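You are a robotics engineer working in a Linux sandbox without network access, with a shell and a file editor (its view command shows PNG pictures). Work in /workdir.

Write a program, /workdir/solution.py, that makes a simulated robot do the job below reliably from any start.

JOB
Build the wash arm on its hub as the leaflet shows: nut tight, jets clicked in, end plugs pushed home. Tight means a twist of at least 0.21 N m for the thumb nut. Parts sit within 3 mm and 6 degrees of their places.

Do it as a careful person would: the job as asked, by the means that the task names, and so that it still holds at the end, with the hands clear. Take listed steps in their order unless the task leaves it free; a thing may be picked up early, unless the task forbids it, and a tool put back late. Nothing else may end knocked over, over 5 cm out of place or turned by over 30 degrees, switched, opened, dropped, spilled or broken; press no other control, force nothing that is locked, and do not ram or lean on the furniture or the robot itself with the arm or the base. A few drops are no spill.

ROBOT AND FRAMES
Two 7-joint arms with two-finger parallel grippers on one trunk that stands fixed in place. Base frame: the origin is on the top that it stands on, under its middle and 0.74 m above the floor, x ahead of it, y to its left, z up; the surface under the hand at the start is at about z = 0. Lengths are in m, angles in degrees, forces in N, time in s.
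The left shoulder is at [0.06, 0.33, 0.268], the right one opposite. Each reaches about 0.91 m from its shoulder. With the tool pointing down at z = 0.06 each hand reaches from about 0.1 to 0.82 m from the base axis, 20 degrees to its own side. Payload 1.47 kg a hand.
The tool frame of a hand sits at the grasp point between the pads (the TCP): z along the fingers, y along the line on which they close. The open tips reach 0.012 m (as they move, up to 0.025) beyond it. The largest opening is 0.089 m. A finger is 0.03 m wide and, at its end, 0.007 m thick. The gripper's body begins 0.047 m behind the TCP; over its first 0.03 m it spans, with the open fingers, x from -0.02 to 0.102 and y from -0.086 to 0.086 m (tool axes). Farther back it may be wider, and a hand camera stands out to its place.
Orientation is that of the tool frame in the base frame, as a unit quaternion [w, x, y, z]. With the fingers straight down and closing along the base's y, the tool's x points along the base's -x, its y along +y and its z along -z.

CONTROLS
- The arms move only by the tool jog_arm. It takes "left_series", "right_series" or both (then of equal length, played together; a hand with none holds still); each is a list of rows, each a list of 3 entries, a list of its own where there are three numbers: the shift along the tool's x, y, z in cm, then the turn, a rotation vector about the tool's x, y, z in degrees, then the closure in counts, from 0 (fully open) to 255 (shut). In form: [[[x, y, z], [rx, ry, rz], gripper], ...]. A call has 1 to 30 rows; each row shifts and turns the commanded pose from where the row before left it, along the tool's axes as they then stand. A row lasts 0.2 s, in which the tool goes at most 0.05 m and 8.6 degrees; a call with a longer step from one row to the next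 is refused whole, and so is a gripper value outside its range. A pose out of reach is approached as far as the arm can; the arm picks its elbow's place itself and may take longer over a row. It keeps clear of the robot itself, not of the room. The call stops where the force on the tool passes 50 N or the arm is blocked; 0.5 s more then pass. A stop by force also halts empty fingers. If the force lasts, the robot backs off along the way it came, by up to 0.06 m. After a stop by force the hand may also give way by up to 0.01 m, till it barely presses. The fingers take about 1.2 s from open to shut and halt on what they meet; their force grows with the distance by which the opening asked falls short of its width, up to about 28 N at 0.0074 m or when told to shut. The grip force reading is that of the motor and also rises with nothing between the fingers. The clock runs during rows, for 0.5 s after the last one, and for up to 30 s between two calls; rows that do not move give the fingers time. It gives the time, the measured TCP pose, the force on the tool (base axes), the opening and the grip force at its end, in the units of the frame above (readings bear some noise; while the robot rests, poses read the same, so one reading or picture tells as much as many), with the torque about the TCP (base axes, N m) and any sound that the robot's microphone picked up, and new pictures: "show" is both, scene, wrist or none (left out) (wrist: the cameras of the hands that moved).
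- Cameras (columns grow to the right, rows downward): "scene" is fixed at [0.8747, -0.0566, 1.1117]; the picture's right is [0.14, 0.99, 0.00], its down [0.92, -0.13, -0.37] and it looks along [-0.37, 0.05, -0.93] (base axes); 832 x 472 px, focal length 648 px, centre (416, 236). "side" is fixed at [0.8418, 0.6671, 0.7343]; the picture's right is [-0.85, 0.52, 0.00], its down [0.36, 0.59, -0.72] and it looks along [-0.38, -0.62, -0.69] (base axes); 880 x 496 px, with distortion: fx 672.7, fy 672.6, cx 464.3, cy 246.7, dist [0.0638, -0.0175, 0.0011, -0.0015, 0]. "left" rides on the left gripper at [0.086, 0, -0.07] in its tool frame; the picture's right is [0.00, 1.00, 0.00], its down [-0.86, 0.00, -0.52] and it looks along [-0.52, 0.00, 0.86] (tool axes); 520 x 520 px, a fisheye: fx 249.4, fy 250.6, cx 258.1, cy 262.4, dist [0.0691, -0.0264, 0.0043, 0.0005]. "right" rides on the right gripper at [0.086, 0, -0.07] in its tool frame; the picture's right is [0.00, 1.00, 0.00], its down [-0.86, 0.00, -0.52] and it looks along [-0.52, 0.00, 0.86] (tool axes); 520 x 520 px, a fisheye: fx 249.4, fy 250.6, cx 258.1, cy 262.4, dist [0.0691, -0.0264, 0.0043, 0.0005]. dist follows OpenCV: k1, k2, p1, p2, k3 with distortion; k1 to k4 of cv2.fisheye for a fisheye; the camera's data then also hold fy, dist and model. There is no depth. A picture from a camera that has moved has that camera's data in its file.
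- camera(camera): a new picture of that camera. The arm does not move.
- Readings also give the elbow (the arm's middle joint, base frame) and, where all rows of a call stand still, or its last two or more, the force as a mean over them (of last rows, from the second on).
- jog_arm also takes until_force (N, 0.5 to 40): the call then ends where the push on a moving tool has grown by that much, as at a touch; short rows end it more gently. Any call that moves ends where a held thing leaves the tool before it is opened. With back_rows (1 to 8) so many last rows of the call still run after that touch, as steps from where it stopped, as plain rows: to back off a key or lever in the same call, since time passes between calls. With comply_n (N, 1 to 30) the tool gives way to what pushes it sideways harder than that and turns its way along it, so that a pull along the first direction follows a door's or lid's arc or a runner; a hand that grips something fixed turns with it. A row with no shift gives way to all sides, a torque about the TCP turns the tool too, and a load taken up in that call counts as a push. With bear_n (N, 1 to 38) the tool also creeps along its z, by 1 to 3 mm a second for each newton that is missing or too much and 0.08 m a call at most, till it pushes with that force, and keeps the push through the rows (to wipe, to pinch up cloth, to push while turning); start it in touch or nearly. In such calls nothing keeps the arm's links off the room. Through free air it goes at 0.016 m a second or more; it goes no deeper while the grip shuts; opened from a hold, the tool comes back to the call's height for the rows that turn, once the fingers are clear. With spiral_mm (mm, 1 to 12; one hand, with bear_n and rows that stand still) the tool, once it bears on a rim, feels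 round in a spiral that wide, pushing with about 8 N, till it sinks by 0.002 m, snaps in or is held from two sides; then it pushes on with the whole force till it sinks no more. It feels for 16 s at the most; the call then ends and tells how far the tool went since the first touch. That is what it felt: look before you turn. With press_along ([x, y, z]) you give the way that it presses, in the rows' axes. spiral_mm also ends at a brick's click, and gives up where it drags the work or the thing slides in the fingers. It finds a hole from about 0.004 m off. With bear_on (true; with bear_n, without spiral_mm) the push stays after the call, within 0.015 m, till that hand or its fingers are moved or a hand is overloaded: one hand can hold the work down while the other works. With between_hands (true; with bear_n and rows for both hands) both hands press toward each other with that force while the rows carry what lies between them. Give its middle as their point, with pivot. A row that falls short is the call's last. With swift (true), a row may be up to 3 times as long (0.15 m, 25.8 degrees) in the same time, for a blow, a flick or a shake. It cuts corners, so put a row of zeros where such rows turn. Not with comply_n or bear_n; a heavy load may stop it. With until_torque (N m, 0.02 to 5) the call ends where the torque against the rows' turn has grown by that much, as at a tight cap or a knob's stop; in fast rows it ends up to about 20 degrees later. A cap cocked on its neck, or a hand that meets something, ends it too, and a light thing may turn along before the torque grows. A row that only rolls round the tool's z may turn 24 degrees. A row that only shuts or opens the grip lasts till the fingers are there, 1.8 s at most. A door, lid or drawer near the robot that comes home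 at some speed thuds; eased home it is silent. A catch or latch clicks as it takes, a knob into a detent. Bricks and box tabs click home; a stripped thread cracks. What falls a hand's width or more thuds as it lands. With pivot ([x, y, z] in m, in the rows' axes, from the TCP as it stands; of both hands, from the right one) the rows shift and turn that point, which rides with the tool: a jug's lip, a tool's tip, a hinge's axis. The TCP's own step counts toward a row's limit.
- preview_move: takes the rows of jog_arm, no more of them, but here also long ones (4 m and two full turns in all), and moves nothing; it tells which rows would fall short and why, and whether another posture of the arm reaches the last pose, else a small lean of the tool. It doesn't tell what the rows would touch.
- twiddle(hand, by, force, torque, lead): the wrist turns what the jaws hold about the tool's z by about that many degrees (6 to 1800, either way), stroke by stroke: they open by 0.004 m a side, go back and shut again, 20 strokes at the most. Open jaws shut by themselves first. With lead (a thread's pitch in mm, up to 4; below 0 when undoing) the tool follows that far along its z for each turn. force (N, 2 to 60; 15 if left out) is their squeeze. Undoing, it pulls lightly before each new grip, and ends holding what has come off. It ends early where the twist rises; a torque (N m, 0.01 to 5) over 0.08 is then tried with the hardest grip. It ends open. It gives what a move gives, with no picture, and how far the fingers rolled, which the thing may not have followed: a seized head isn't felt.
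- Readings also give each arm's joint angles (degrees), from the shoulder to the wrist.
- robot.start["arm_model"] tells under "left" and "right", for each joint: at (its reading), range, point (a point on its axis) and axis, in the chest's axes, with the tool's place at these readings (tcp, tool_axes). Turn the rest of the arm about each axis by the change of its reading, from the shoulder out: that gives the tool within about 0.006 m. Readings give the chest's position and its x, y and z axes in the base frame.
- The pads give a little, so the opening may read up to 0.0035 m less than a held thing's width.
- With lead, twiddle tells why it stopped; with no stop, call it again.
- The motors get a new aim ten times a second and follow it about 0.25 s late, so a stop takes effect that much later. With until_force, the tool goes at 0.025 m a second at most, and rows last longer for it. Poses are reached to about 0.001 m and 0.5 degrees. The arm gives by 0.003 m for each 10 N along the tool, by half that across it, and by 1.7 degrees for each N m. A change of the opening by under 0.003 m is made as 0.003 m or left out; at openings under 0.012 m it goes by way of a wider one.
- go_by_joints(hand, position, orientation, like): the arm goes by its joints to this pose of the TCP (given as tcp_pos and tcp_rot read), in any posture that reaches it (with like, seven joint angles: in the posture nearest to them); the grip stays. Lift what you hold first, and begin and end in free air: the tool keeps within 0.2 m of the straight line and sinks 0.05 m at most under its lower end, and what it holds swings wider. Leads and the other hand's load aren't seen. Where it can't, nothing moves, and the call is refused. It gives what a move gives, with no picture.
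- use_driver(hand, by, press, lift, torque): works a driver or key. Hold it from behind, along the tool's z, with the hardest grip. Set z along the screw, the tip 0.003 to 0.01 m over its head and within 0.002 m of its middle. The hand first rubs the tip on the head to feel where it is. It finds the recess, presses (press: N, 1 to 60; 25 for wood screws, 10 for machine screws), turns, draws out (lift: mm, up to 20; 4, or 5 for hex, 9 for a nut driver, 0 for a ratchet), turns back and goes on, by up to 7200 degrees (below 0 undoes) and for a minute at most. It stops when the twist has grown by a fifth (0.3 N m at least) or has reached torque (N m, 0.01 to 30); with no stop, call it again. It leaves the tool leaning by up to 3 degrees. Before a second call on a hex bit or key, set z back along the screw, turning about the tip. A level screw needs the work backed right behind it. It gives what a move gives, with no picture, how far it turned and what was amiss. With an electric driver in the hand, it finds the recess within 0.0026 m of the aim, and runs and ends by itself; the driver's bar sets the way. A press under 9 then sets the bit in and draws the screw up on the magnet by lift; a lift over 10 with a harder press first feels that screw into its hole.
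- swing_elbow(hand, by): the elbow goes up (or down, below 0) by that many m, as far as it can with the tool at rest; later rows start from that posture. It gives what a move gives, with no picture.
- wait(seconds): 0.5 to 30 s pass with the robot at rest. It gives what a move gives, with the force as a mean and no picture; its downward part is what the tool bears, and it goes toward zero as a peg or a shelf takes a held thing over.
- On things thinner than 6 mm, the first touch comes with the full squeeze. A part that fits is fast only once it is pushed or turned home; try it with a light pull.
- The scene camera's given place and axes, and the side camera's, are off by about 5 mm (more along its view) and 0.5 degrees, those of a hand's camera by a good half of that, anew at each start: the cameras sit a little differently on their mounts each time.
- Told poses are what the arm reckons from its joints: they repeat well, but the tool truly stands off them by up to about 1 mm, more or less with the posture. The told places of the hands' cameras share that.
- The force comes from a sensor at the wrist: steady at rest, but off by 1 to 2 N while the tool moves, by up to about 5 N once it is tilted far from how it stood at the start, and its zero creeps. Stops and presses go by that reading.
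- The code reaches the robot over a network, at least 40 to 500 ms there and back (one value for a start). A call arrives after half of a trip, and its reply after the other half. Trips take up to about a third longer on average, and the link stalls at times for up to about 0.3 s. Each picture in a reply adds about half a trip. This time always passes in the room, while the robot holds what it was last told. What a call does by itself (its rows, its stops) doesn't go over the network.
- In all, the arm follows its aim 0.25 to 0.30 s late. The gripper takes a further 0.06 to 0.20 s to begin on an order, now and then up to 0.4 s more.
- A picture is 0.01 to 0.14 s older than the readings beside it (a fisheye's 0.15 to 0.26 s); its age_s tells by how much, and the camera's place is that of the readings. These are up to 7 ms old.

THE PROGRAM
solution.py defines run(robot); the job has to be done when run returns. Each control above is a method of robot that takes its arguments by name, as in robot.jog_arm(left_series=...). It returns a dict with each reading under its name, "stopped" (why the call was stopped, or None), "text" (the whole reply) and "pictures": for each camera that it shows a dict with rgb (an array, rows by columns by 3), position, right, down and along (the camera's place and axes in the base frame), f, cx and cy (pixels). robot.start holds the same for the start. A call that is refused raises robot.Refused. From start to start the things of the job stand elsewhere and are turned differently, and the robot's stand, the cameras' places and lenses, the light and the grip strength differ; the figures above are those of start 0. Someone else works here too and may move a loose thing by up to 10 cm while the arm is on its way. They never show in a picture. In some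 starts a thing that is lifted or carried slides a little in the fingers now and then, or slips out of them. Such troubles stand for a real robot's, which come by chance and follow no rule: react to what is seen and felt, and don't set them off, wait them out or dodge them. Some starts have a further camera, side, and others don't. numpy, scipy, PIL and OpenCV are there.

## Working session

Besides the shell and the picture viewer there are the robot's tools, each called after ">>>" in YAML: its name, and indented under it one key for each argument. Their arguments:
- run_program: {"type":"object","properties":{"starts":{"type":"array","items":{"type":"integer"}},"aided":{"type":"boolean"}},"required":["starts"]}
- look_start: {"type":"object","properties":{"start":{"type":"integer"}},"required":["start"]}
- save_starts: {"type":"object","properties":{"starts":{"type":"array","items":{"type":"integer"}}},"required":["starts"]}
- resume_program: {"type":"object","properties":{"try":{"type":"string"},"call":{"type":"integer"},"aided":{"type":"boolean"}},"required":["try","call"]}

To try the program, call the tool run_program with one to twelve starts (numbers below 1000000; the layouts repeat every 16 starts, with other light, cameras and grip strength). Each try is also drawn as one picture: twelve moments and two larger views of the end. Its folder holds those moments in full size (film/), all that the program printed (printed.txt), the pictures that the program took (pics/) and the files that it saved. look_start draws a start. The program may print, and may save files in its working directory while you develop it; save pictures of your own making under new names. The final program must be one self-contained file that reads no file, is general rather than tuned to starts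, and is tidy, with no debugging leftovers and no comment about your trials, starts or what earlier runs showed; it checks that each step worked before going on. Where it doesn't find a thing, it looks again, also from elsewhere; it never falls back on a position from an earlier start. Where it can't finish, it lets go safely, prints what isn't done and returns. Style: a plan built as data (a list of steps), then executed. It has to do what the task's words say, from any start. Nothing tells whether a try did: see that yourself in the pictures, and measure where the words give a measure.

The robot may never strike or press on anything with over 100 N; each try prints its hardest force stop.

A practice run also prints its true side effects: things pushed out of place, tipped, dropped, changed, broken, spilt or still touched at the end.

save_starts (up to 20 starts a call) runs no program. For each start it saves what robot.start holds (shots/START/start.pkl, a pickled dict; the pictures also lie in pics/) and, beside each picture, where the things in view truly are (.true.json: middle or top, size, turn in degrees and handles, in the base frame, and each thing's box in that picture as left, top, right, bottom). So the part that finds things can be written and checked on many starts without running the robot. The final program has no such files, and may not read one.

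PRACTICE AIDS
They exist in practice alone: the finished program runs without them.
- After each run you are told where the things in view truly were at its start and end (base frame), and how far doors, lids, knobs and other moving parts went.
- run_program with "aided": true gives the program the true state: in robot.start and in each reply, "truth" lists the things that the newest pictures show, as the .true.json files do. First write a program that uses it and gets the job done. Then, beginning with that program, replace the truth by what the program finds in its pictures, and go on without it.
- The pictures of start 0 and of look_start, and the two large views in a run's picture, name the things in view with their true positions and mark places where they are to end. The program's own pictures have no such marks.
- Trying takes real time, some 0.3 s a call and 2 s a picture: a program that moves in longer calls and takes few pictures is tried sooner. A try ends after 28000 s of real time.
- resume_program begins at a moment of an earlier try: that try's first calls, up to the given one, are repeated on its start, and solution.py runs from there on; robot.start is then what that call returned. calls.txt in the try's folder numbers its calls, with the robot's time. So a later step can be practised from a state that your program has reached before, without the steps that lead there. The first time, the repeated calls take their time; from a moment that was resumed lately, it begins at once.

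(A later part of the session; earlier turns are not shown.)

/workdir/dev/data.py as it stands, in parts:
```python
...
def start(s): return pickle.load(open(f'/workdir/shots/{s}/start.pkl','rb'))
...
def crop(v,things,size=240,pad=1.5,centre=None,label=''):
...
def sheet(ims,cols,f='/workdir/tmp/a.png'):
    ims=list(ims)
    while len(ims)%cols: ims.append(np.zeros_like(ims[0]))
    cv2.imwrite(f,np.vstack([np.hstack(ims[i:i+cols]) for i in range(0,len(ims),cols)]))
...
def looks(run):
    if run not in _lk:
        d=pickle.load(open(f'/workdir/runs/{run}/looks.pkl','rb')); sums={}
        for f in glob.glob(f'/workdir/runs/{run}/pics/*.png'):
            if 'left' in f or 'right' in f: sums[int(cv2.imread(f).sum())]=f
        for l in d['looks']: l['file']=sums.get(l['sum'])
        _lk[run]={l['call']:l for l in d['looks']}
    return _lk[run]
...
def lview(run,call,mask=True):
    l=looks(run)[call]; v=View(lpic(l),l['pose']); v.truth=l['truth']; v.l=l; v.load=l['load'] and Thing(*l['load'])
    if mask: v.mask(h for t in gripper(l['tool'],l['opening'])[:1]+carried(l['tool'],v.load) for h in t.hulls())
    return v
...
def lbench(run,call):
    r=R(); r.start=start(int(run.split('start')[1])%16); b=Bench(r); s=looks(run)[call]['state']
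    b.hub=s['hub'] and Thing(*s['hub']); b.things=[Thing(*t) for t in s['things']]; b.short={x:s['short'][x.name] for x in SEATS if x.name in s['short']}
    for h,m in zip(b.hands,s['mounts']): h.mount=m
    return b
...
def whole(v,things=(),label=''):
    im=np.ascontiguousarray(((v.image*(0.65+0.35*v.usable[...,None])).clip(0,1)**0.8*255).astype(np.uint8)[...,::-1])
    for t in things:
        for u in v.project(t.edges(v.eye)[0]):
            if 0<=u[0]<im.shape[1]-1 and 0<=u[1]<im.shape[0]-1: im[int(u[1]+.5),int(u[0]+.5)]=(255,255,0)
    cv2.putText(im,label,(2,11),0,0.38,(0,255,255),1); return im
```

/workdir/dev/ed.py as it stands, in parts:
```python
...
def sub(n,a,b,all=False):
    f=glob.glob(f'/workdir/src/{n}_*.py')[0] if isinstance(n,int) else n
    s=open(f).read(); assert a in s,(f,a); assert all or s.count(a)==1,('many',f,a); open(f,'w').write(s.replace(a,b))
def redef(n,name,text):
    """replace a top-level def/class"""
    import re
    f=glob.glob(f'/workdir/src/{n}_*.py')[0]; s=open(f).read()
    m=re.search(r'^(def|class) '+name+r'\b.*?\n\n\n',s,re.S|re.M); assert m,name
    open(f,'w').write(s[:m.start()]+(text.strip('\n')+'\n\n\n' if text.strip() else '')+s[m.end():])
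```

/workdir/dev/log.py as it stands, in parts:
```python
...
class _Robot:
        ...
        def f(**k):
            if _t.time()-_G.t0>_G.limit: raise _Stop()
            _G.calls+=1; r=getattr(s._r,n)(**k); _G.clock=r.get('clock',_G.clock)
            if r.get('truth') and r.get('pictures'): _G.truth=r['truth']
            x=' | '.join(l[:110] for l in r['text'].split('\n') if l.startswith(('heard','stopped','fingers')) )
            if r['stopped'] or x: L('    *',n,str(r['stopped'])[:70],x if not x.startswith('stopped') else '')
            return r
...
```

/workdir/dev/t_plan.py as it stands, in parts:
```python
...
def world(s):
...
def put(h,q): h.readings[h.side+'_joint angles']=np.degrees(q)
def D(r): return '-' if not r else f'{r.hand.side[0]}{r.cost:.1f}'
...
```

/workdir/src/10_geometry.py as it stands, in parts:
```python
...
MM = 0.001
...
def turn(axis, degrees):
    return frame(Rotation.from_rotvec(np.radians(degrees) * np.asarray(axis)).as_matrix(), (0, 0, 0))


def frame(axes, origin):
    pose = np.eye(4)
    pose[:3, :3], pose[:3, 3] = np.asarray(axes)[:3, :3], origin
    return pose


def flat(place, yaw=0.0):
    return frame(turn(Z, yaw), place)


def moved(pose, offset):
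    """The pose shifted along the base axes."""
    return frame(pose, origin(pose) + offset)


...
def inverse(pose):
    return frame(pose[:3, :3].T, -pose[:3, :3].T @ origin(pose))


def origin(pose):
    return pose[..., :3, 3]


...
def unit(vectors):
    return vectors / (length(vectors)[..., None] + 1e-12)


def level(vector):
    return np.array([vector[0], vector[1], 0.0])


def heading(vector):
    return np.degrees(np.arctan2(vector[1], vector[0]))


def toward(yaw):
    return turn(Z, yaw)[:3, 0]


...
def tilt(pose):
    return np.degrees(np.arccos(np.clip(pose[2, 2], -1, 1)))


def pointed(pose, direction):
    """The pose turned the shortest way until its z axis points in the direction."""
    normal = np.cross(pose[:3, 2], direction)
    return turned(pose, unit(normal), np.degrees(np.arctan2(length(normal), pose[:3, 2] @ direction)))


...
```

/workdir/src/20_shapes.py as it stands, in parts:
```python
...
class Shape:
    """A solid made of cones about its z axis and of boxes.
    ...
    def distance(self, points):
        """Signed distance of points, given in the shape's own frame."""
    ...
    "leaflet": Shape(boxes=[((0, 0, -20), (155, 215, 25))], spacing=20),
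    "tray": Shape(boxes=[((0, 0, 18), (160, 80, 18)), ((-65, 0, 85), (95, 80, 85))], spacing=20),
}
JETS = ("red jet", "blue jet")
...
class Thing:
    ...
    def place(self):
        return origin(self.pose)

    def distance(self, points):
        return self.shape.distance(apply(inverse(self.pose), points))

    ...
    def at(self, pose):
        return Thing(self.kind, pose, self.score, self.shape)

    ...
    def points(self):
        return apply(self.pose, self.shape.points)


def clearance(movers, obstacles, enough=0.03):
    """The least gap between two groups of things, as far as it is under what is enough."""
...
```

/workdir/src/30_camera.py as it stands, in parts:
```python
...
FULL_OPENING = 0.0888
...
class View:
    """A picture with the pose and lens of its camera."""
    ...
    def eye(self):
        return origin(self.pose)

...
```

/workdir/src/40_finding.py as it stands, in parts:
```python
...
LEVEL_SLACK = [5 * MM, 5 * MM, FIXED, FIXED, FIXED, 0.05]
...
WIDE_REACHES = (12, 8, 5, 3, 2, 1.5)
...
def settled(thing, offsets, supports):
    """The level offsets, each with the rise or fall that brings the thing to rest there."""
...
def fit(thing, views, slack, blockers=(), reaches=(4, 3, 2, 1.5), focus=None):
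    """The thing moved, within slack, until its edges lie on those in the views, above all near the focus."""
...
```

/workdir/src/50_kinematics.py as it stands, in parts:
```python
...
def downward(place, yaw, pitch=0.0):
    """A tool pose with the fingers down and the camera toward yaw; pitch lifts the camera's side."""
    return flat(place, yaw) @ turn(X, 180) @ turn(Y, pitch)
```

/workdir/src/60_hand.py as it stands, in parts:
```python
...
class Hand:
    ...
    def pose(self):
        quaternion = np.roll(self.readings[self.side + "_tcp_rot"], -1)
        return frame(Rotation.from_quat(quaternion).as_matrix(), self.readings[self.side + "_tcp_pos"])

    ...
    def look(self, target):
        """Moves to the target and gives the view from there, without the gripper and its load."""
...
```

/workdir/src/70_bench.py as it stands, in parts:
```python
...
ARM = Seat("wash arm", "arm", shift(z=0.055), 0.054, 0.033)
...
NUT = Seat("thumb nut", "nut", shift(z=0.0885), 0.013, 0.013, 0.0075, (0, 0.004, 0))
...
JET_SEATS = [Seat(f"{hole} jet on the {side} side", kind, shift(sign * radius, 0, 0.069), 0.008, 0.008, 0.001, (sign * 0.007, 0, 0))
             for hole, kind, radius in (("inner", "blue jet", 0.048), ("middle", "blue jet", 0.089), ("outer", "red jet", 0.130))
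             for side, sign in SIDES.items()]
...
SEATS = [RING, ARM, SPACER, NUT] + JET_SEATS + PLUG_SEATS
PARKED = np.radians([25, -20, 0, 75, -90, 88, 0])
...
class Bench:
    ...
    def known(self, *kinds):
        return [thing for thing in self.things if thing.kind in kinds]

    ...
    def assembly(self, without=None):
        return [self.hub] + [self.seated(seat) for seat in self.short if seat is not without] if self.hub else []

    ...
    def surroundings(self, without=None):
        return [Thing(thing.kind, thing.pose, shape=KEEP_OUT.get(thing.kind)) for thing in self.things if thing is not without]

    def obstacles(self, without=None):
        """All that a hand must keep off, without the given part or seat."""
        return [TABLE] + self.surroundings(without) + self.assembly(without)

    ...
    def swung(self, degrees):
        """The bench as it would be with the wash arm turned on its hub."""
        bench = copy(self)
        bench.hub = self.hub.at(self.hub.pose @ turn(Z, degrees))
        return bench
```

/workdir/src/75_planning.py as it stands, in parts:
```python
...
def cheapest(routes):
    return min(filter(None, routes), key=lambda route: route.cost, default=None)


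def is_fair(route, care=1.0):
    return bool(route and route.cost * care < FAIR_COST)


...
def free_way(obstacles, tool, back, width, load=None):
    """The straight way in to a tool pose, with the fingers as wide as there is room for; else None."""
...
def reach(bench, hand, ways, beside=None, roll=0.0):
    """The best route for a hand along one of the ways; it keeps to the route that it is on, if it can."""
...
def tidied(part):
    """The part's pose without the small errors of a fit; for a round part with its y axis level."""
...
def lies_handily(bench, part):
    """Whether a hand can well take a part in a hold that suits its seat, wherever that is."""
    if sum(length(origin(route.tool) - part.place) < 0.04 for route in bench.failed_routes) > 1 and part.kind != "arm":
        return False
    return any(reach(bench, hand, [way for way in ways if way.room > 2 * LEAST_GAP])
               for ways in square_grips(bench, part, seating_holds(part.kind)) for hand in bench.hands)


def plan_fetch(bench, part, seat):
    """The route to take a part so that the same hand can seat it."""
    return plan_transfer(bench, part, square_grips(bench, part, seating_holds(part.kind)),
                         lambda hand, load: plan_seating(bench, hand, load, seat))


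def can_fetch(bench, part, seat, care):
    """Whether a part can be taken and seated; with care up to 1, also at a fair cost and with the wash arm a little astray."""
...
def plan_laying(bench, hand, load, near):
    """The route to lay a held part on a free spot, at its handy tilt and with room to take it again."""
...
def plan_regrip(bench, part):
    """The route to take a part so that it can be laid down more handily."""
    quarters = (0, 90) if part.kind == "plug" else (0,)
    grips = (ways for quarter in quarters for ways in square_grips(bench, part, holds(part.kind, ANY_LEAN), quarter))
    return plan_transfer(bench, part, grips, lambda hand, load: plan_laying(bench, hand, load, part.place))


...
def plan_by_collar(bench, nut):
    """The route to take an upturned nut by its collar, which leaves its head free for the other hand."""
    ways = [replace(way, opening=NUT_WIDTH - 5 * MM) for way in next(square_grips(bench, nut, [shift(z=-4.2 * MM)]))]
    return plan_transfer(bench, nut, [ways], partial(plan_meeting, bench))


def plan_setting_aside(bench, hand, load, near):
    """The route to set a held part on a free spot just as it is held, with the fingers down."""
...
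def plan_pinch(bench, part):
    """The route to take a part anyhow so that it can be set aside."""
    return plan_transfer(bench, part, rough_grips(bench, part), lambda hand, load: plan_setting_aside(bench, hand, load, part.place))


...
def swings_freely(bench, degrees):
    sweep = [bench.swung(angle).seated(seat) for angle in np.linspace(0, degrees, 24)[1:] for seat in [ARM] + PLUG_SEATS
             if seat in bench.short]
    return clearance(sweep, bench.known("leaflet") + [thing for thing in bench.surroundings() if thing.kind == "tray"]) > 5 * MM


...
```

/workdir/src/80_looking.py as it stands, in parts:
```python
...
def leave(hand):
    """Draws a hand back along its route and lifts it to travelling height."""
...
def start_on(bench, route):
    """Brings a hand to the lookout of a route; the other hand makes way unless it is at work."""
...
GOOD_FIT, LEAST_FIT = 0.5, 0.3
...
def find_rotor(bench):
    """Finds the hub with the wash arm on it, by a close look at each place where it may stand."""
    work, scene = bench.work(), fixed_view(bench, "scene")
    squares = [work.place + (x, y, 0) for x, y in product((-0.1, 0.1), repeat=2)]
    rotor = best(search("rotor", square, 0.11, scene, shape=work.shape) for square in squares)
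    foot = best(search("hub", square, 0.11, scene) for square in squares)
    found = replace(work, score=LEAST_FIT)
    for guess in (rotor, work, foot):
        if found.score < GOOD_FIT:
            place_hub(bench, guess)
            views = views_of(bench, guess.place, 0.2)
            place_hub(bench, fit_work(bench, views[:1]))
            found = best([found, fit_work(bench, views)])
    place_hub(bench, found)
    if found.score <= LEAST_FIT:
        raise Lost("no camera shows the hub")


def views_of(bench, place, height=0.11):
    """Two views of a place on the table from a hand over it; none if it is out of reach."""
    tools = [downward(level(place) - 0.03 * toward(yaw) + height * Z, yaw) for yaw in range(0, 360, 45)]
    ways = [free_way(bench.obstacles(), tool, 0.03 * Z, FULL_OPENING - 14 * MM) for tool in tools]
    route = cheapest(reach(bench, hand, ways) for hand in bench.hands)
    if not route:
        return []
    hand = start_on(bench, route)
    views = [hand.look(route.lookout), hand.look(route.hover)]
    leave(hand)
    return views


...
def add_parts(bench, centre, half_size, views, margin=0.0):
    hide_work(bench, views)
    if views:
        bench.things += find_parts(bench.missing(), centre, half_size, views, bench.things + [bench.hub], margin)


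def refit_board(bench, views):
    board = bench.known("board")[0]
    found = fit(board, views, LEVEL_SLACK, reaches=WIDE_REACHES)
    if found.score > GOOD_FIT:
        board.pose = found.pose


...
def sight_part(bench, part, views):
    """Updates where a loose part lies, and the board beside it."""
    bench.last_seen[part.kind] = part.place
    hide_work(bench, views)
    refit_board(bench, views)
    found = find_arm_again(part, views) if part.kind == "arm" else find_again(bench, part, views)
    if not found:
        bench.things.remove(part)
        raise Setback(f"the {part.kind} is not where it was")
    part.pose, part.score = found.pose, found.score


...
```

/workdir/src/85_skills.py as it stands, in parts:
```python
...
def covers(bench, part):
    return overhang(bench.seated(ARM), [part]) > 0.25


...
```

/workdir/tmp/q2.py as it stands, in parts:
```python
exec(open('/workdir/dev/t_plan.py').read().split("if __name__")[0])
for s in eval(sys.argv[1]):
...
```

```bash
cd /workdir; export OMP_NUM_THREADS=1 OPENBLAS_NUM_THREADS=1; cat > tmp/v.py <<'E'
exec(open('/workdir/dev/data.py').read())
run='029_start90'
L=looks(run)
cs=[c for c in L if 330<c<342]; print(cs)
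b=lbench(run,cs[-1]); tray=b.known('tray')[0]
S=Shape(boxes=[((0,0,5),(155,75,5)),((95,0,18),(65,65,8)),((-25,-3,35),(34,46,25)),((-110,0,60),(36,36,50))],spacing=3)
t=Thing('tray',tray.pose,shape=S)
ims=[whole(lview(run,c,False),[t],str(c)) for c in (cs[0],cs[1],cs[-2],cs[-1])]
sheet([cv2.resize(i,(700,700)) for i in ims],2)
E
python3 tmp/v.py; grep -n "tray" src/40_finding.py; grep -n "def gripper_shape" -A32 src/30_camera.py
```

```text
[332, 333, 335, 336, 338, 339, 341]
234:               "hub": 0.6, "rotor": 0.6, "arm": 0.8, "board": 1.3, "rest": 1.3, "tray": 1.0, "leaflet": 0.55}
19:def gripper_shapes(opening_mm):
20-    """The fingers with their links and the palm, and the rest of the hand with its camera."""
21-    def block(lower, upper):
22-        return np.add(lower, upper) / 2, np.abs(np.subtract(upper, lower)) / 2
23-
24-    half, tip = opening_mm / 2, tip_reach(opening_mm * MM) / MM
25-    finger = [((-15, half, tip - 36), (15, half + 7.5, tip)), ((-12, half, tip - 36), (12, half + 14.5, tip - 7)),
26-              ((-12, half, tip - 56), (12, half + 22, tip - 34)), ((-15, half / 3, -60), (15, half + 42, tip - 50))]
27-    front = [np.multiply(corners, (1, side, 1)) for corners in finger for side in (-1, 1)]
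28-    front.append(((-22, -52, -77), (22, 52, -47)))
29-    back = [((-34, -52, -150), (34, 52, -77)), ((-40, -50, -280), (40, 56, -150)), ((-54, -18, -127), (-28, 18, -83)),
30-            ((30, -10, -125), (90, 10, -85)), ((76, -18, -100), (116, 18, -62))]
31-    return (Shape(boxes=[block(*corners) for corners in front], spacing=4),
32-            Shape(boxes=[block(*corners) for corners in back], spacing=12))
33-
34-
35-def gripper(tool, opening):
36-    return [Thing("gripper", tool, shape=shape) for shape in gripper_shapes(round(opening / MM))]
37-
38-
39-def ramp(value, start, end):
40-    return np.clip((value - start) / (end - start), 0, 1)
41-
42-
43-def sample(image, pixels):
44-    """The image's values at a two-dimensional array of pixel positions."""
45-    pixels = pixels.astype(np.float32)
46-    return cv2.remap(image, pixels[..., 0], pixels[..., 1], cv2.INTER_LINEAR)
47-
48-
49-# Each rule takes how red and how blue a pixel is beside green, how grey it is, and how light.
50-USUAL_CAST = (0.04, -0.09)
51-COLOURS = {
```

View /workdir/tmp/a.png

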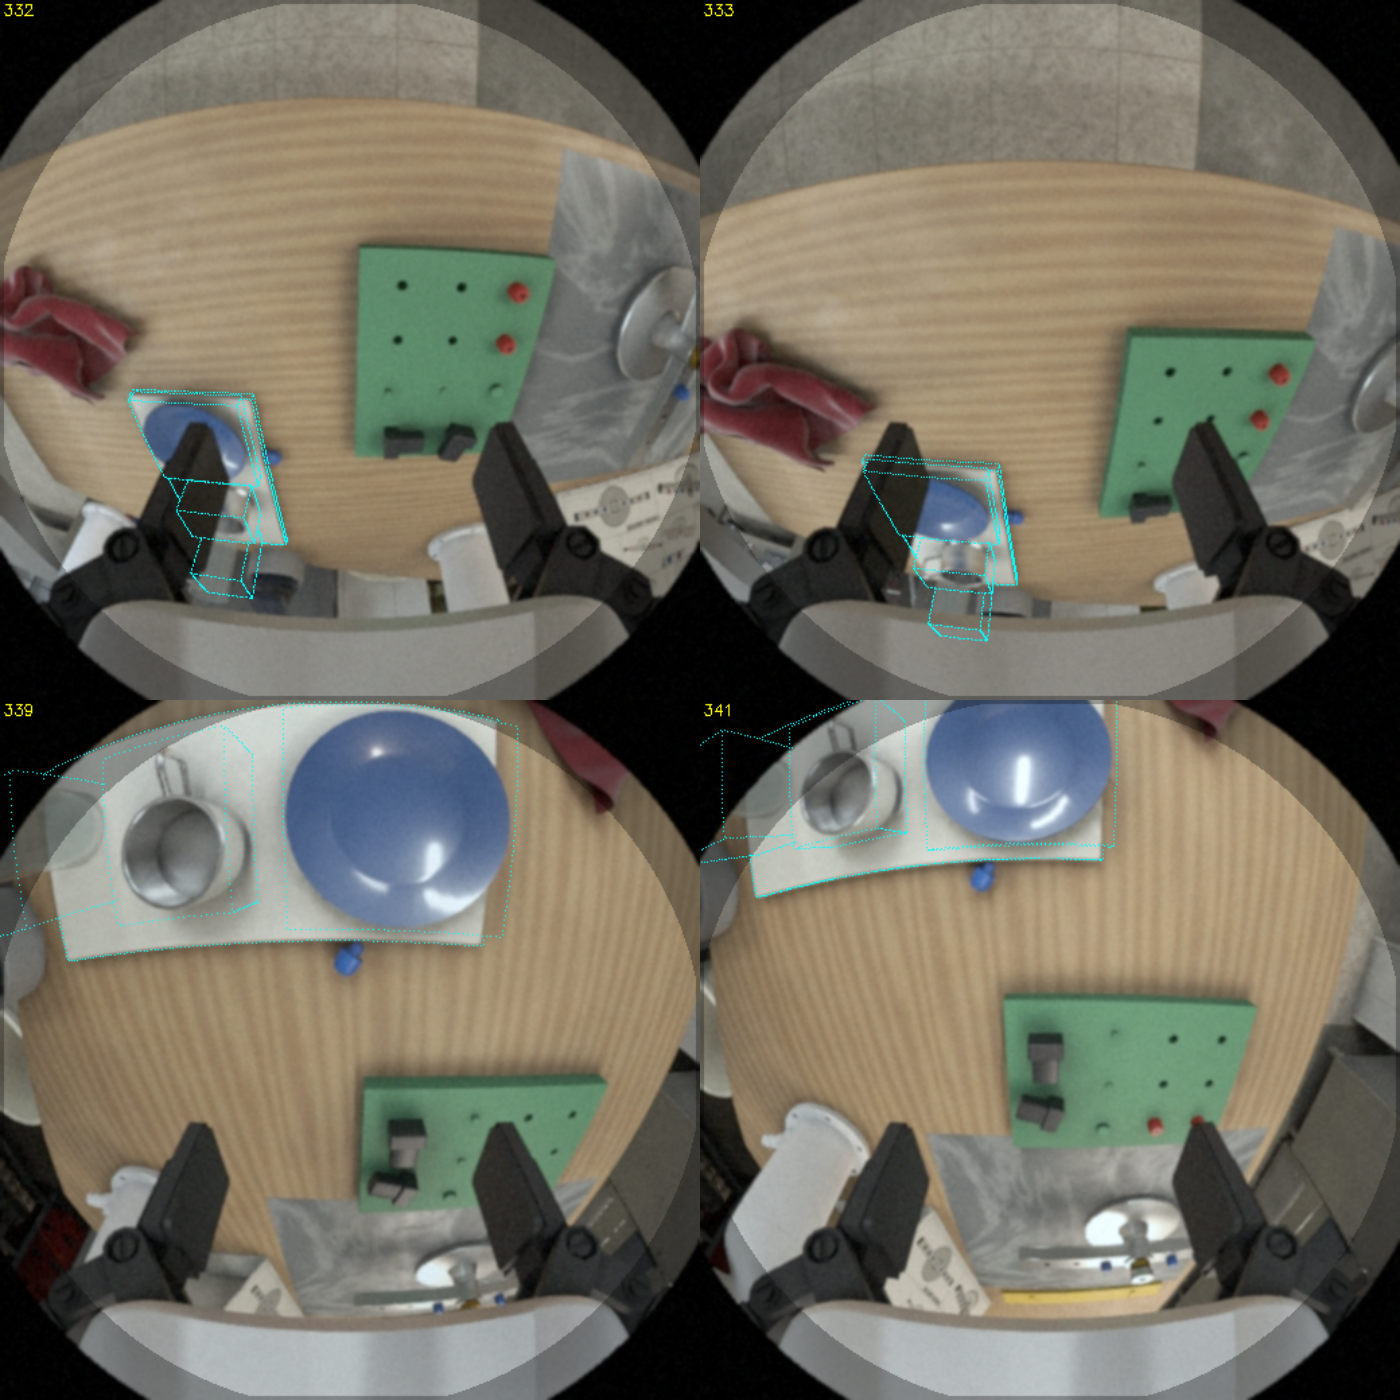

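```bash
cd /workdir; export OMP_NUM_THREADS=1 OPENBLAS_NUM_THREADS=1; cat > tmp/v.py <<'E'
exec(open('/workdir/dev/data.py').read())
S=Shape(boxes=[((0,0,5),(155,75,5)),((95,0,18),(65,65,8)),((-25,8,35),(34,46,25)),((-105,0,60),(36,36,50))],spacing=3)
ims=[]
for s,cam in [(0,'scene'),(0,'side'),(3,'scene'),(4,'scene'),(10,'scene'),(11,'side'),(13,'side'),(15,'side'),(10,'side'),(3,'side'),(5,'side'),(7,'side'),(12,'scene'),(15,'scene')]:
    st=start(s)
    if cam not in st['pictures']: continue
    v=View(st['pictures'][cam])
    c=(.235,.05) if s in(3,10,11,13,15) else (.285,.6) if s in (4,6,7) else (.285,.5)
    t=Thing('tray',flat(np.array((*c,0))),shape=S)
    ims.append(crop(v,[t],400,0.9,centre=t.place+(-.04,0,.05),label=f'{s}{cam}'))
sheet(ims[:9],3)
E
python3 tmp/v.py; grep -n "def search" -B32 -A28 src/40_finding.py
```

```text
122-    """The ways in which a thing of this kind may be turned where it lies."""
123-    def round_about(first, step, period=360):
124-        return [turn(Z, yaw) @ first for yaw in np.arange(0, period, step)]
125-
126-    if kind == "plug":
127-        return ([pose for angle in (60, 90, 120) for pose in round_about(turn(Y, angle), 15)]
128-                + round_about(turn(X, 90), 15) + round_about(turn(Y, 180), 15, 180))
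129-    if kind in SMALL_PARTS:
130-        tilts = {"ring": (15, 35, 60, 85), "spacer": (15, 35, 60, 85), "nut": (18, 42, 65, 90, 120, 150)}.get(kind, (65, 90))
131-        upright = [np.eye(4)] if kind in ("ring", "spacer") else [np.eye(4), turn(Y, 180)]
132-        return upright + [pose for angle in tilts for pose in round_about(turn(Y, angle), 20 if 40 < angle < 140 else 36)]
133-    if kind == "leaflet":
134-        return round_about(turn(Z, -45) @ turn(Y, 60), 3, 90)
135-    return [np.eye(4)] if kind == "hub" else round_about(turn(Z, -90), 3, 180)
136-
137-
138-def charts_of(thing, spread, views):
139-    """Charts for those of the views that show the square round a thing from above."""
140-    kind, near, radius = thing.kind, thing.place, thing.shape.radius
141-    views = [view for view in views if view.sees(near + grid(spread, spread)).any() and unit(view.eye - near)[2] > 0.4]
142-    pixel = min((length(view.eye - near) / view.focal[0] for view in views), default=0)
143-    cell = max(0.7 * MM if kind in SMALL_PARTS else radius / 60, 0.9 * pixel)
144-    return [Chart(view, kind, near, spread + 1.3 * radius + 0.01, cell) for view in views]
145-
146-
147-def rated(guess, charts, slack, blockers=()):
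148-    """The guess fitted to the charts' views, with a score for its edges and its colour."""
149-    found = fit(guess, [chart.view for chart in charts], slack, blockers)
150-    found.score += sum(chart.match(found, np.zeros((1, 3)))[0] / len(charts) for chart in charts)
151-    return found
152-
153-
154:def search(kind, near, spread, views, supports=(), shape=None):
155-    """The best match for a thing of this kind within a square round a point."""
156-    sought = Thing(kind, flat(near), shape=shape)
157-    charts = charts_of(sought, spread, views)
158-    if not charts:
159-        return sought
160-    offsets = grid(spread, 1.5 * charts[0].cell)
161-    guesses = []
162-    for attitude in attitudes(kind):
163-        guess = sought.at(frame(attitude, near))
164-        shifts = settled(guess, offsets, supports)
165-        scores = np.mean([chart.match(guess, shifts) for chart in charts], axis=0)
166-        guesses.append(Thing(kind, moved(guess.pose, shifts[scores.argmax()]), scores.max(), shape))
167-    guesses.sort(key=lambda guess: -guess.score)
168-    if kind not in SMALL_PARTS:
169-        return rated(guesses[0], charts, LEVEL_SLACK)
170-    fits = [rated(guess, charts, FREE_SLACK, supports) for guess in guesses[:5]]
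171-    fits += [rated(guess, charts, RESTING_SLACK, supports) for guess in list(filter(lies_square, guesses))[:3]]
172-    for found in fits:
173-        afloat = abs(settled(found, np.zeros((1, 3)), supports)[0, 2])
174-        found.score -= 0.15 * ramp(afloat, 1.5 * MM, 5 * MM) + 0.1 * (not lies_square(found) or tilt(found.pose) > 170)
175-        found.score += FAINT_COLLAR * (kind == "nut" and tilt(found.pose) > 170)
176-    return best(fits)
177-
178-
179-def lies_square(thing):
180-    return abs(wrap(tilt(thing.pose), 90)) < 0.1
181-
182-
```

View /workdir/tmp/a.png

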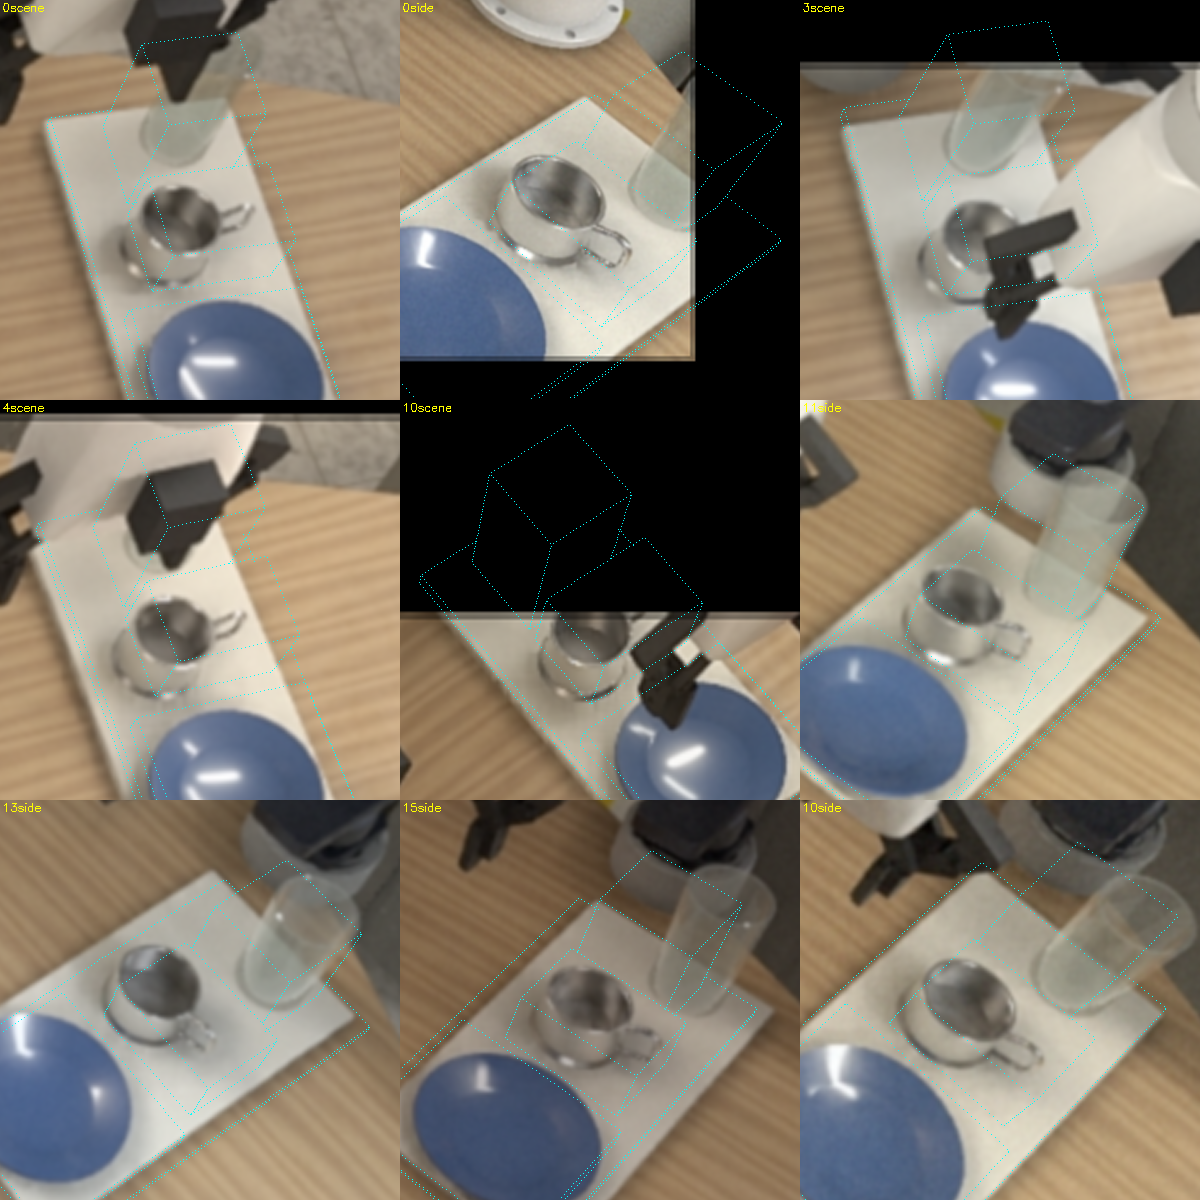

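```bash
cd /workdir; cat dev/t_plan.py; cat dev/plan16.sh; cat dev/ed.py; sed -n 182,240p src/40_finding.py
```

```text
exec(open('/workdir/dev/data.py').read())
class R: pass
def world(s):
    f=f'/workdir/tmp/world{s}.pkl'
    r=R(); r.start=start(s); b=Bench(r)
    if not os.path.exists(f):
        T=truths(alltruth(s),['board','hub','rest','tray','leaflet','arm'])
        if not any(t.kind=='leaflet' for t in T): T+=truths([dict(name='wash arm leaflet',centre=[.097,-.661,.133],yaw=77,tilt=0)])
        bd=[t for t in T if t.kind=='board'][0]; V=[view(s,n) for n in('sv0','sv1')]
        T+=find_parts(Counter(x.kind for x in SEATS),bd.place,.26,V,T)
        pickle.dump([(t.kind,t.pose,t.score) for t in T],open(f,'wb'))
    T=[Thing(*t) for t in pickle.load(open(f,'rb'))]
    b.hub=[t.at(flat(t.place)) for t in T if t.kind=='hub'][0]; b.things=[t for t in T if t.kind!='hub']
    for h in b.hands: put(h,PARKED)
    return b
def put(h,q): h.readings[h.side+'_joint angles']=np.degrees(q)
def D(r): return '-' if not r else f'{r.hand.side[0]}{r.cost:.1f}'
def travel(b,r):
    o=b.other(r.hand); put(o,PARKED); r.hand.readings[r.hand.side+'_grip_width']=r.opening
    try: n=len(plan_joint_path(b,r.hand,r.posture))
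    except Setback: n='X'
    put(r.hand,r.posture); return f'{D(r)}/{n}'
def swing(b,feas):
    works=lru_cache(None)(lambda d: bool(feas(b.swung(d))))
    for m,d in product((10,0),sorted(range(-170,171,10),key=abs)[1:]):
        if all(works(d+e) for e in(0,-m,m)) and plan_swing(b,d):
            b.hub=b.swung(d).hub; print(f'SW{d}{"" if m else "!"}',end=' '); return True
if __name__=='__main__':
  for s in eval(sys.argv[1]):
    b=world(s); t0=time.time(); print(s,dict(b.missing()) or '',end=' ')
    for seat in SEATS:
        parts=sorted(b.known(seat.kind),key=lambda p:-tilt(tidied(p))); print('|',seat.kind[:3],end=' ')
        t1=time.time()
        for care in (1,1,1,.6,.6,0,0):
            if not parts: break
            handy=[p for p in parts if lies_handily(b,p)]
            r,p=next(((r,p) for p in handy for r in [can_fetch(b,p,seat,care) and plan_fetch(b,p,seat)] if r),(None,None))
            if r:
                print(f't{tilt(tidied(p)):.0f}',travel(b,r),end=' '); b.things.remove(p); r.hand.load=p.at(inverse(r.tool)@tidied(p))
                r2=plan_seating(b,r.hand,r.hand.load,seat); print(travel(b,r2),end=' ',flush=True)
                if seat in PLUG_SEATS:
                    r3=plan_steadying(b,seat,r2); print('hold',D(r3),len(plan_joint_path(b,r3.hand,r3.posture)),f'x{r.hand.load.place[0]/MM:.0f} yaw{heading(b.hub.pose[:3,0]):.0f}',end=' ')
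                if seat is ARM: place_hub(b,carried(r2.tool,r.hand.load)[0]); print(f'yaw{heading(b.hub.pose[:3,0]):.0f}',end=' ')
                r.hand.load=None; break
            if handy and ARM in b.short and swing(b,lambda w:is_fair(plan_fetch(w,handy[0],seat),care)): continue
            if seat is NUT and tilt(parts[0].pose)>135: b.things.remove(parts[0]); break
            p=parts[0]; r=plan_regrip(b,p); print(f'REGRIP(t{tilt(tidied(p)):.0f})',end='')
            if r and (is_fair(r) or not is_fair(plan_pinch(b,p))): load=p.at(inverse(r.tool)@tidied(p)); r2=plan_laying(b,r.hand,load,p.place)
            else:
                print('rough',end=''); r=plan_pinch(b,p)
                if not r: print(' FAIL',end=' '); b.things.remove(p); break
                load=p.at(inverse(r.tool)@tidied(p)); r2=plan_setting_aside(b,r.hand,load,p.place); print(f' w{r.width/MM:.0f} x{load.pose[0,3]/MM:.0f}',end='')
            p.pose=r2.tool@load.pose; p.pose=flat(p.place) if p.kind in('ring','spacer') else pointed(p.pose,unit(level(p.pose[:3,2]))) if p.kind=='plug' and tilt(p.pose)<150 else p.pose; p.pose=moved(p.pose,settled(p,np.zeros((1,3)),[])[0]); print(D(r),end=' ')
        b.short[seat]=0.
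        if time.time()-t1>25: print(f'<{time.time()-t1:.0f}s>',end=' ')
    any(is_fair(plan_both_pushes(b),c) or swing(b,lambda w:is_fair(plan_both_pushes(w),c)) for c in(1,0))
    print('| push',D(plan_both_pushes(b)),f'{time.time()-t0:.0f}s',flush=True)
cd /workdir; export OMP_NUM_THREADS=1 OPENBLAS_NUM_THREADS=1
timeout 2400 python3 dev/t_plan.py "${1:-[0,2,4,6,8,10,12,14]}" > tmp/o1.txt 2>&1 &
timeout 2400 python3 dev/t_plan.py "${2:-[11,1,3,5,7,9,13,15]}" > tmp/o2.txt 2>&1; wait
cat tmp/o1.txt tmp/o2.txt | sed -E 's/\| (rin|blu|red|spa|nut) t0 [lr][0-3][0-9.]+\/[0-9] [lr][0-9.]+\/[0-9] //g; s/\/[0-9]//g; s/ t90//g; s/REGRIP/RG/g; s/ x-?23//g'
import glob
def sub(n,a,b,all=False):
    f=glob.glob(f'/workdir/src/{n}_*.py')[0] if isinstance(n,int) else n
    s=open(f).read(); assert a in s,(f,a); assert all or s.count(a)==1,('many',f,a); open(f,'w').write(s.replace(a,b))
def redef(n,name,text):
    """replace a top-level def/class"""
    import re
    f=glob.glob(f'/workdir/src/{n}_*.py')[0]; s=open(f).read()
    m=re.search(r'^(def|class) '+name+r'\b.*?\n\n\n',s,re.S|re.M); assert m,name
    open(f,'w').write(s[:m.start()]+(text.strip('\n')+'\n\n\n' if text.strip() else '')+s[m.end():])

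def best(things):
    return max(things, key=lambda thing: thing.score)


def spots(kind, centre, half_size, views, count, taken):
    """The likeliest places for a small part in a square of the table, where no other thing is."""
    offsets = grid(half_size, 4 * MM)
    side = round(len(offsets) ** 0.5)
    heat, seen = 0, 0.7
    for view in views:
        chart = Chart(view, kind, centre, half_size + 0.03, 2 * MM)
        below = Thing(kind, flat(level(view.eye) + centre * Z))
        scores = chart.match(below, offsets + centre - below.place).reshape(side, side)
        weight = view.sees(centre + offsets) * unit(view.eye - centre - offsets)[:, 2] ** 2
        heat, seen = heat + weight * cv2.dilate(scores, np.ones((3, 3))).ravel(), seen + weight
    heat = heat / seen
    for thing in taken:
        heat[thing.distance(centre + offsets + 6 * MM * Z) < 8 * MM] = -np.inf
    places = []
    for _ in range(count):
        places.append(centre + offsets[heat.argmax()])
        heat[length(centre + offsets - places[-1]) < 1.2 * SHAPES[kind].radius] = -np.inf
    return places


def find_parts(counts, centre, half_size, views, known, margin=0.0):
    """The small parts in a square of the table, beside what is known: as many as counted, if they show."""
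    supports = [thing for thing in known if thing.kind in TOPS]
    parts = []
    for kind in filter(counts.get, SMALL_PARTS):
        taken = [thing for thing in known + parts if thing.kind not in ("board", "rest")]
        candidates = []
        for spot in spots(kind, level(centre) + 16 * MM * Z, half_size, views, counts[kind] + (2 if kind in VIVID else 8), taken):
            steepest = sorted((view for view in views if view.sees(spot)), key=lambda view: -unit(view.eye - spot)[2])
            candidates.append(search(kind, spot, 0.012, steepest[:3], supports))
            if len(distinct([found for found in candidates if is_sure(found, 0.25)], taken)) == counts[kind]:
                break
        parts += distinct([found for found in candidates if is_sure(found, margin)], taken)[:counts[kind]]
    return parts


def distinct(candidates, taken):
    """The candidates, the best first, without those that overlap a better one or a thing already taken."""
    kept = []
    for found in sorted(candidates, key=lambda found: -found.score):
        if clearance([found], taken + kept) > -3 * MM and all(length(found.place - other.place) > 8 * MM for other in taken + kept):
            kept.append(found)
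    return kept


LEAST_SCORE = {"ring": 1.1, "spacer": 1.25, "nut": 0.85, "plug": 0.8, "red jet": 1.35, "blue jet": 1.35,
               "hub": 0.6, "rotor": 0.6, "arm": 0.8, "board": 1.3, "rest": 1.3, "tray": 1.0, "leaflet": 0.55}


def is_sure(thing, margin=0.0):
    return thing.score > LEAST_SCORE[thing.kind] + margin
```

```bash
cd /workdir; export OMP_NUM_THREADS=1 OPENBLAS_NUM_THREADS=1; python3 - <<'E'
exec(open('dev/ed.py').read())
sub(20,'''    "tray": Shape(boxes=[((0, 0, 18), (160, 80, 18)), ((-65, 0, 85), (95, 80, 85))], spacing=20),''',
'''    "tray": Shape(boxes=[((0, 0, 7), (157, 77, 7)), ((95, 0, 17), (70, 70, 17)), ((-25, 0, 38), (46, 60, 38)),
                         ((-105, 15, 75), (52, 60, 75))], spacing=12),''')
redef(80,'views_of','''def views_of(bench, place, height=0.11):
    """Two views of a place on the table from a hand over it, from higher up if need be; none if it is out of reach."""
    for rise in (0, 0.06, 0.12):
        tools = [downward(level(place) - 0.03 * toward(yaw) + (height + rise) * Z, yaw) for yaw in range(0, 360, 45)]
        ways = [free_way(bench.obstacles(), tool, 0.03 * Z, FULL_OPENING - 14 * MM) for tool in tools]
        if route := cheapest(reach(bench, hand, ways) for hand in bench.hands):
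            hand = start_on(bench, route)
            views = [hand.look(route.lookout), hand.look(route.hover)]
            leave(hand)
            return views
    return []
''')
redef(80,'refit_board','''def refit(board, views):
    found = fit(board, views, LEVEL_SLACK, reaches=WIDE_REACHES)
    if found.score > GOOD_FIT:
        board.pose = found.pose
''')
sub(80,'''        refit_board(bench, views)
        add_parts''','''        refit(board, views)
        add_parts''')
sub(80,'''    """Updates where a loose part lies, and the board beside it."""''','''    """Updates where a loose part lies, and the boards beside it."""''')
sub(80,'''    refit_board(bench, views)
''','''    for board in bench.known("board") + [thing for thing in bench.known("tray", "rest") if thing.distance(part.place) < 0.05]:
        refit(board, views)
''')
E
cat > dev/t_moved.py <<'E'
"""planner dry run with one small part moved at random"""
src=open('/workdir/dev/t_plan.py').read().split("if __name__")[0]; exec(src)
rng=np.random.default_rng(int(sys.argv[1])); T0=time.time(); n=0
while time.time()-T0<float(sys.argv[2]):
    s=rng.integers(16); b=world(s); seat=SEATS[rng.choice([0,2,3,7,9,11,7,9])]
    for e in SEATS[:SEATS.index(seat)]:
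        k=b.known(e.kind)
        if k: b.things.remove(k[rng.integers(len(k))])
        b.short[e]=0.
    if not b.known(seat.kind): continue
    b.hub=b.swung(rng.uniform(0,180)).hub
    if ARM in b.short and clearance(b.assembly(),[t for t in b.surroundings() if t.kind in('leaflet','tray')])<.005: continue
    p=b.known(seat.kind)[0]
    q=p.at(turn(Z,rng.uniform(-90,90))@frame(tidied(p),np.zeros(3)))
    if p.kind in JETS+('plug',): q=p.at(turn(Z,rng.uniform(0,360))@turn(Y,90))
    elif tilt(q.pose)<70 or p.kind!='nut': q=p.at(np.eye(4))
    q=q.at(moved(q.pose,level(p.place)+rng.uniform(.04,.1)*toward(rng.uniform(0,360))-q.points()[:,2].min()*Z))
    big=[t for t in b.things if t is not p]+b.assembly()
    g=clearance([q],big,.2)
    if not .001<g<.025: continue
    p.pose=q.pose; n+=1; t1=time.time()
    near=min(big,key=lambda t:clearance([q],[t],.2)).kind
    msg=f'{s} {seat.kind} {p.place[:2]/MM} h{heading(p.pose[:3,2]):.0f} yaw{heading(b.hub.pose[:3,0]):.0f} {g/MM:.0f}mm from {near}:'
    state=pickle.dumps((s,seat.name,(b.hub.kind,b.hub.pose),[(t.kind,t.pose) for t in b.things]))
    ok=False
    for care in (1,1,1,.6,.6,0,0):
        handy=lies_handily(b,p)
        if handy and can_fetch(b,p,seat,care): ok=True; break
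        def sw(f):
            works=lru_cache(None)(lambda d: bool(f(b.swung(d))))
            for m,d in product((10,0),sorted(range(-180,181,10),key=abs)[1:]):
                if ARM in b.short and all(works((d+e)%360) for e in(0,-m,m)) and swings_freely(b,d): b.hub=b.swung(d).hub; return True
        if handy and sw(lambda w:is_fair(plan_fetch(w,p,seat),care)): msg+=' SW'; continue
        if not handy and covers(b,p) and sw(lambda w:not covers(w,p)): msg+=' uncover'; continue
        if seat is NUT and tilt(p.pose)>135 and plan_by_collar(b,p): ok=True; break
        r=plan_regrip(b,p)
        if r and (is_fair(r) or not is_fair(plan_pinch(b,p))): load=p.at(inverse(r.tool)@tidied(p)); r2=plan_laying(b,r.hand,load,p.place); msg+=' RG'
        else:
            r=plan_pinch(b,p); msg+=' rough'
            if not r: break
            load=p.at(inverse(r.tool)@tidied(p)); r2=plan_setting_aside(b,r.hand,load,p.place)
        if not r2: msg+=' nolay'; break
        p.pose=r2.tool@load.pose; p.pose=flat(p.place) if p.kind in('ring','spacer') else pointed(p.pose,unit(level(p.pose[:3,2]))) if p.kind=='plug' and tilt(p.pose)<150 else p.pose; p.pose=moved(p.pose,settled(p,np.zeros((1,3)),[])[0])
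    if not ok: open(f'/workdir/tmp/moved_{sys.argv[1]}_{n}.pkl','wb').write(state)
    print(n,'ok  ' if ok else 'FAIL',msg,f'{time.time()-t1:.0f}s',flush=True)
E
python3 dev/t_moved.py 1 480 > tmp/m1.txt 2>&1 & python3 dev/t_moved.py 2 480 > tmp/m2.txt 2>&1; wait; cat tmp/m1.txt tmp/m2.txt | grep -c ok; grep -h -v ' ok ' tmp/m1.txt tmp/m2.txt | head -30; grep -h -o 'from [a-z]*' tmp/m?.txt | sort | uniq -c
```

```text
81
33 FAIL 6 spacer [357.75 402.97] h0 yaw65 3mm from board: rough 5s
      2 from blue
     76 from board
      4 from tray
```

```bash
cd /workdir; export OMP_NUM_THREADS=1 OPENBLAS_NUM_THREADS=1
python3 - <<'E'
s=open('/workdir/dev/t_moved.py').read()
s=s.replace("    msg=f'{s}","    if len(sys.argv)>3 and near=='board': continue\n    msg=f'{s}")
open('/workdir/dev/t_moved.py','w').write(s)
E
cat > tmp/v.py <<'E'
src=open('/workdir/dev/t_plan.py').read().split("if __name__")[0]; exec(src)
b=lbench('029_start90',374)
for h in b.hands: put(h,PARKED)
V=[lview('029_start90',c) for c in (373,374)]
add_parts(b,np.array((.3,-.04,0)),.15,V); p=b.known('blue jet')[0]; t=b.known('tray')[0]; print(t.place)
sight_part(b,p,V); print(t.place,p.place,clearance([p],b.obstacles(p)[1:]))
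print(lies_handily(b,p),D(plan_fetch(b,p,JET_SEATS[3])),D(plan_regrip(b,p)),D(plan_pinch(b,p)))
s,name,hub,things=pickle.load(open(glob.glob('/workdir/tmp/moved_*_33.pkl')[0],'rb')); print(s,name,[(k,(origin(p)*1000).round()) for k,p in things])
E
python3 tmp/v.py; python3 dev/t_moved.py 3 420 o > tmp/m1.txt 2>&1 & python3 dev/t_moved.py 4 420 o > tmp/m2.txt 2>&1; wait; cat tmp/m1.txt tmp/m2.txt | grep -c ok; grep -h -v ' ok ' tmp/m1.txt tmp/m2.txt | head -30; grep -h -o 'from [a-z]*' tmp/m?.txt | sort | uniq -c
```

```text
[ 0.24  0.05 -0.  ]
[ 0.23  0.05 -0.  ] [ 0.3  -0.04  0.01] -0.0014565873872298268
False - - l1.2
6 brass spacer [('board', array([455., 316.,   0.])), ('rest', array([ 481., -263.,    0.])), ('leaflet', array([186.,  18., 133.])), ('tray', array([285., 600.,   0.])), ('plug', array([387., 238.,  29.])), ('plug', array([357., 385.,  29.])), ('spacer', array([358., 403.,   3.])), ('blue jet', array([539., 329.,  21.])), ('blue jet', array([490., 321.,  21.])), ('red jet', array([547., 280.,  21.])), ('blue jet', array([481., 370.,  21.])), ('blue jet', array([530., 379.,  21.])), ('red jet', array([498., 271.,  21.])), ('nut', array([529., 426.,  13.]))]
111
216 FAIL 10 blue jet [ 427.42 -412.39] h-57 yaw124 15mm from hub: rough 1s
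      1 from arm
     20 from blue
     17 from hub
      6 from leaflet
      4 from plug
     32 from red
      5 from spacer
     27 from tray
```

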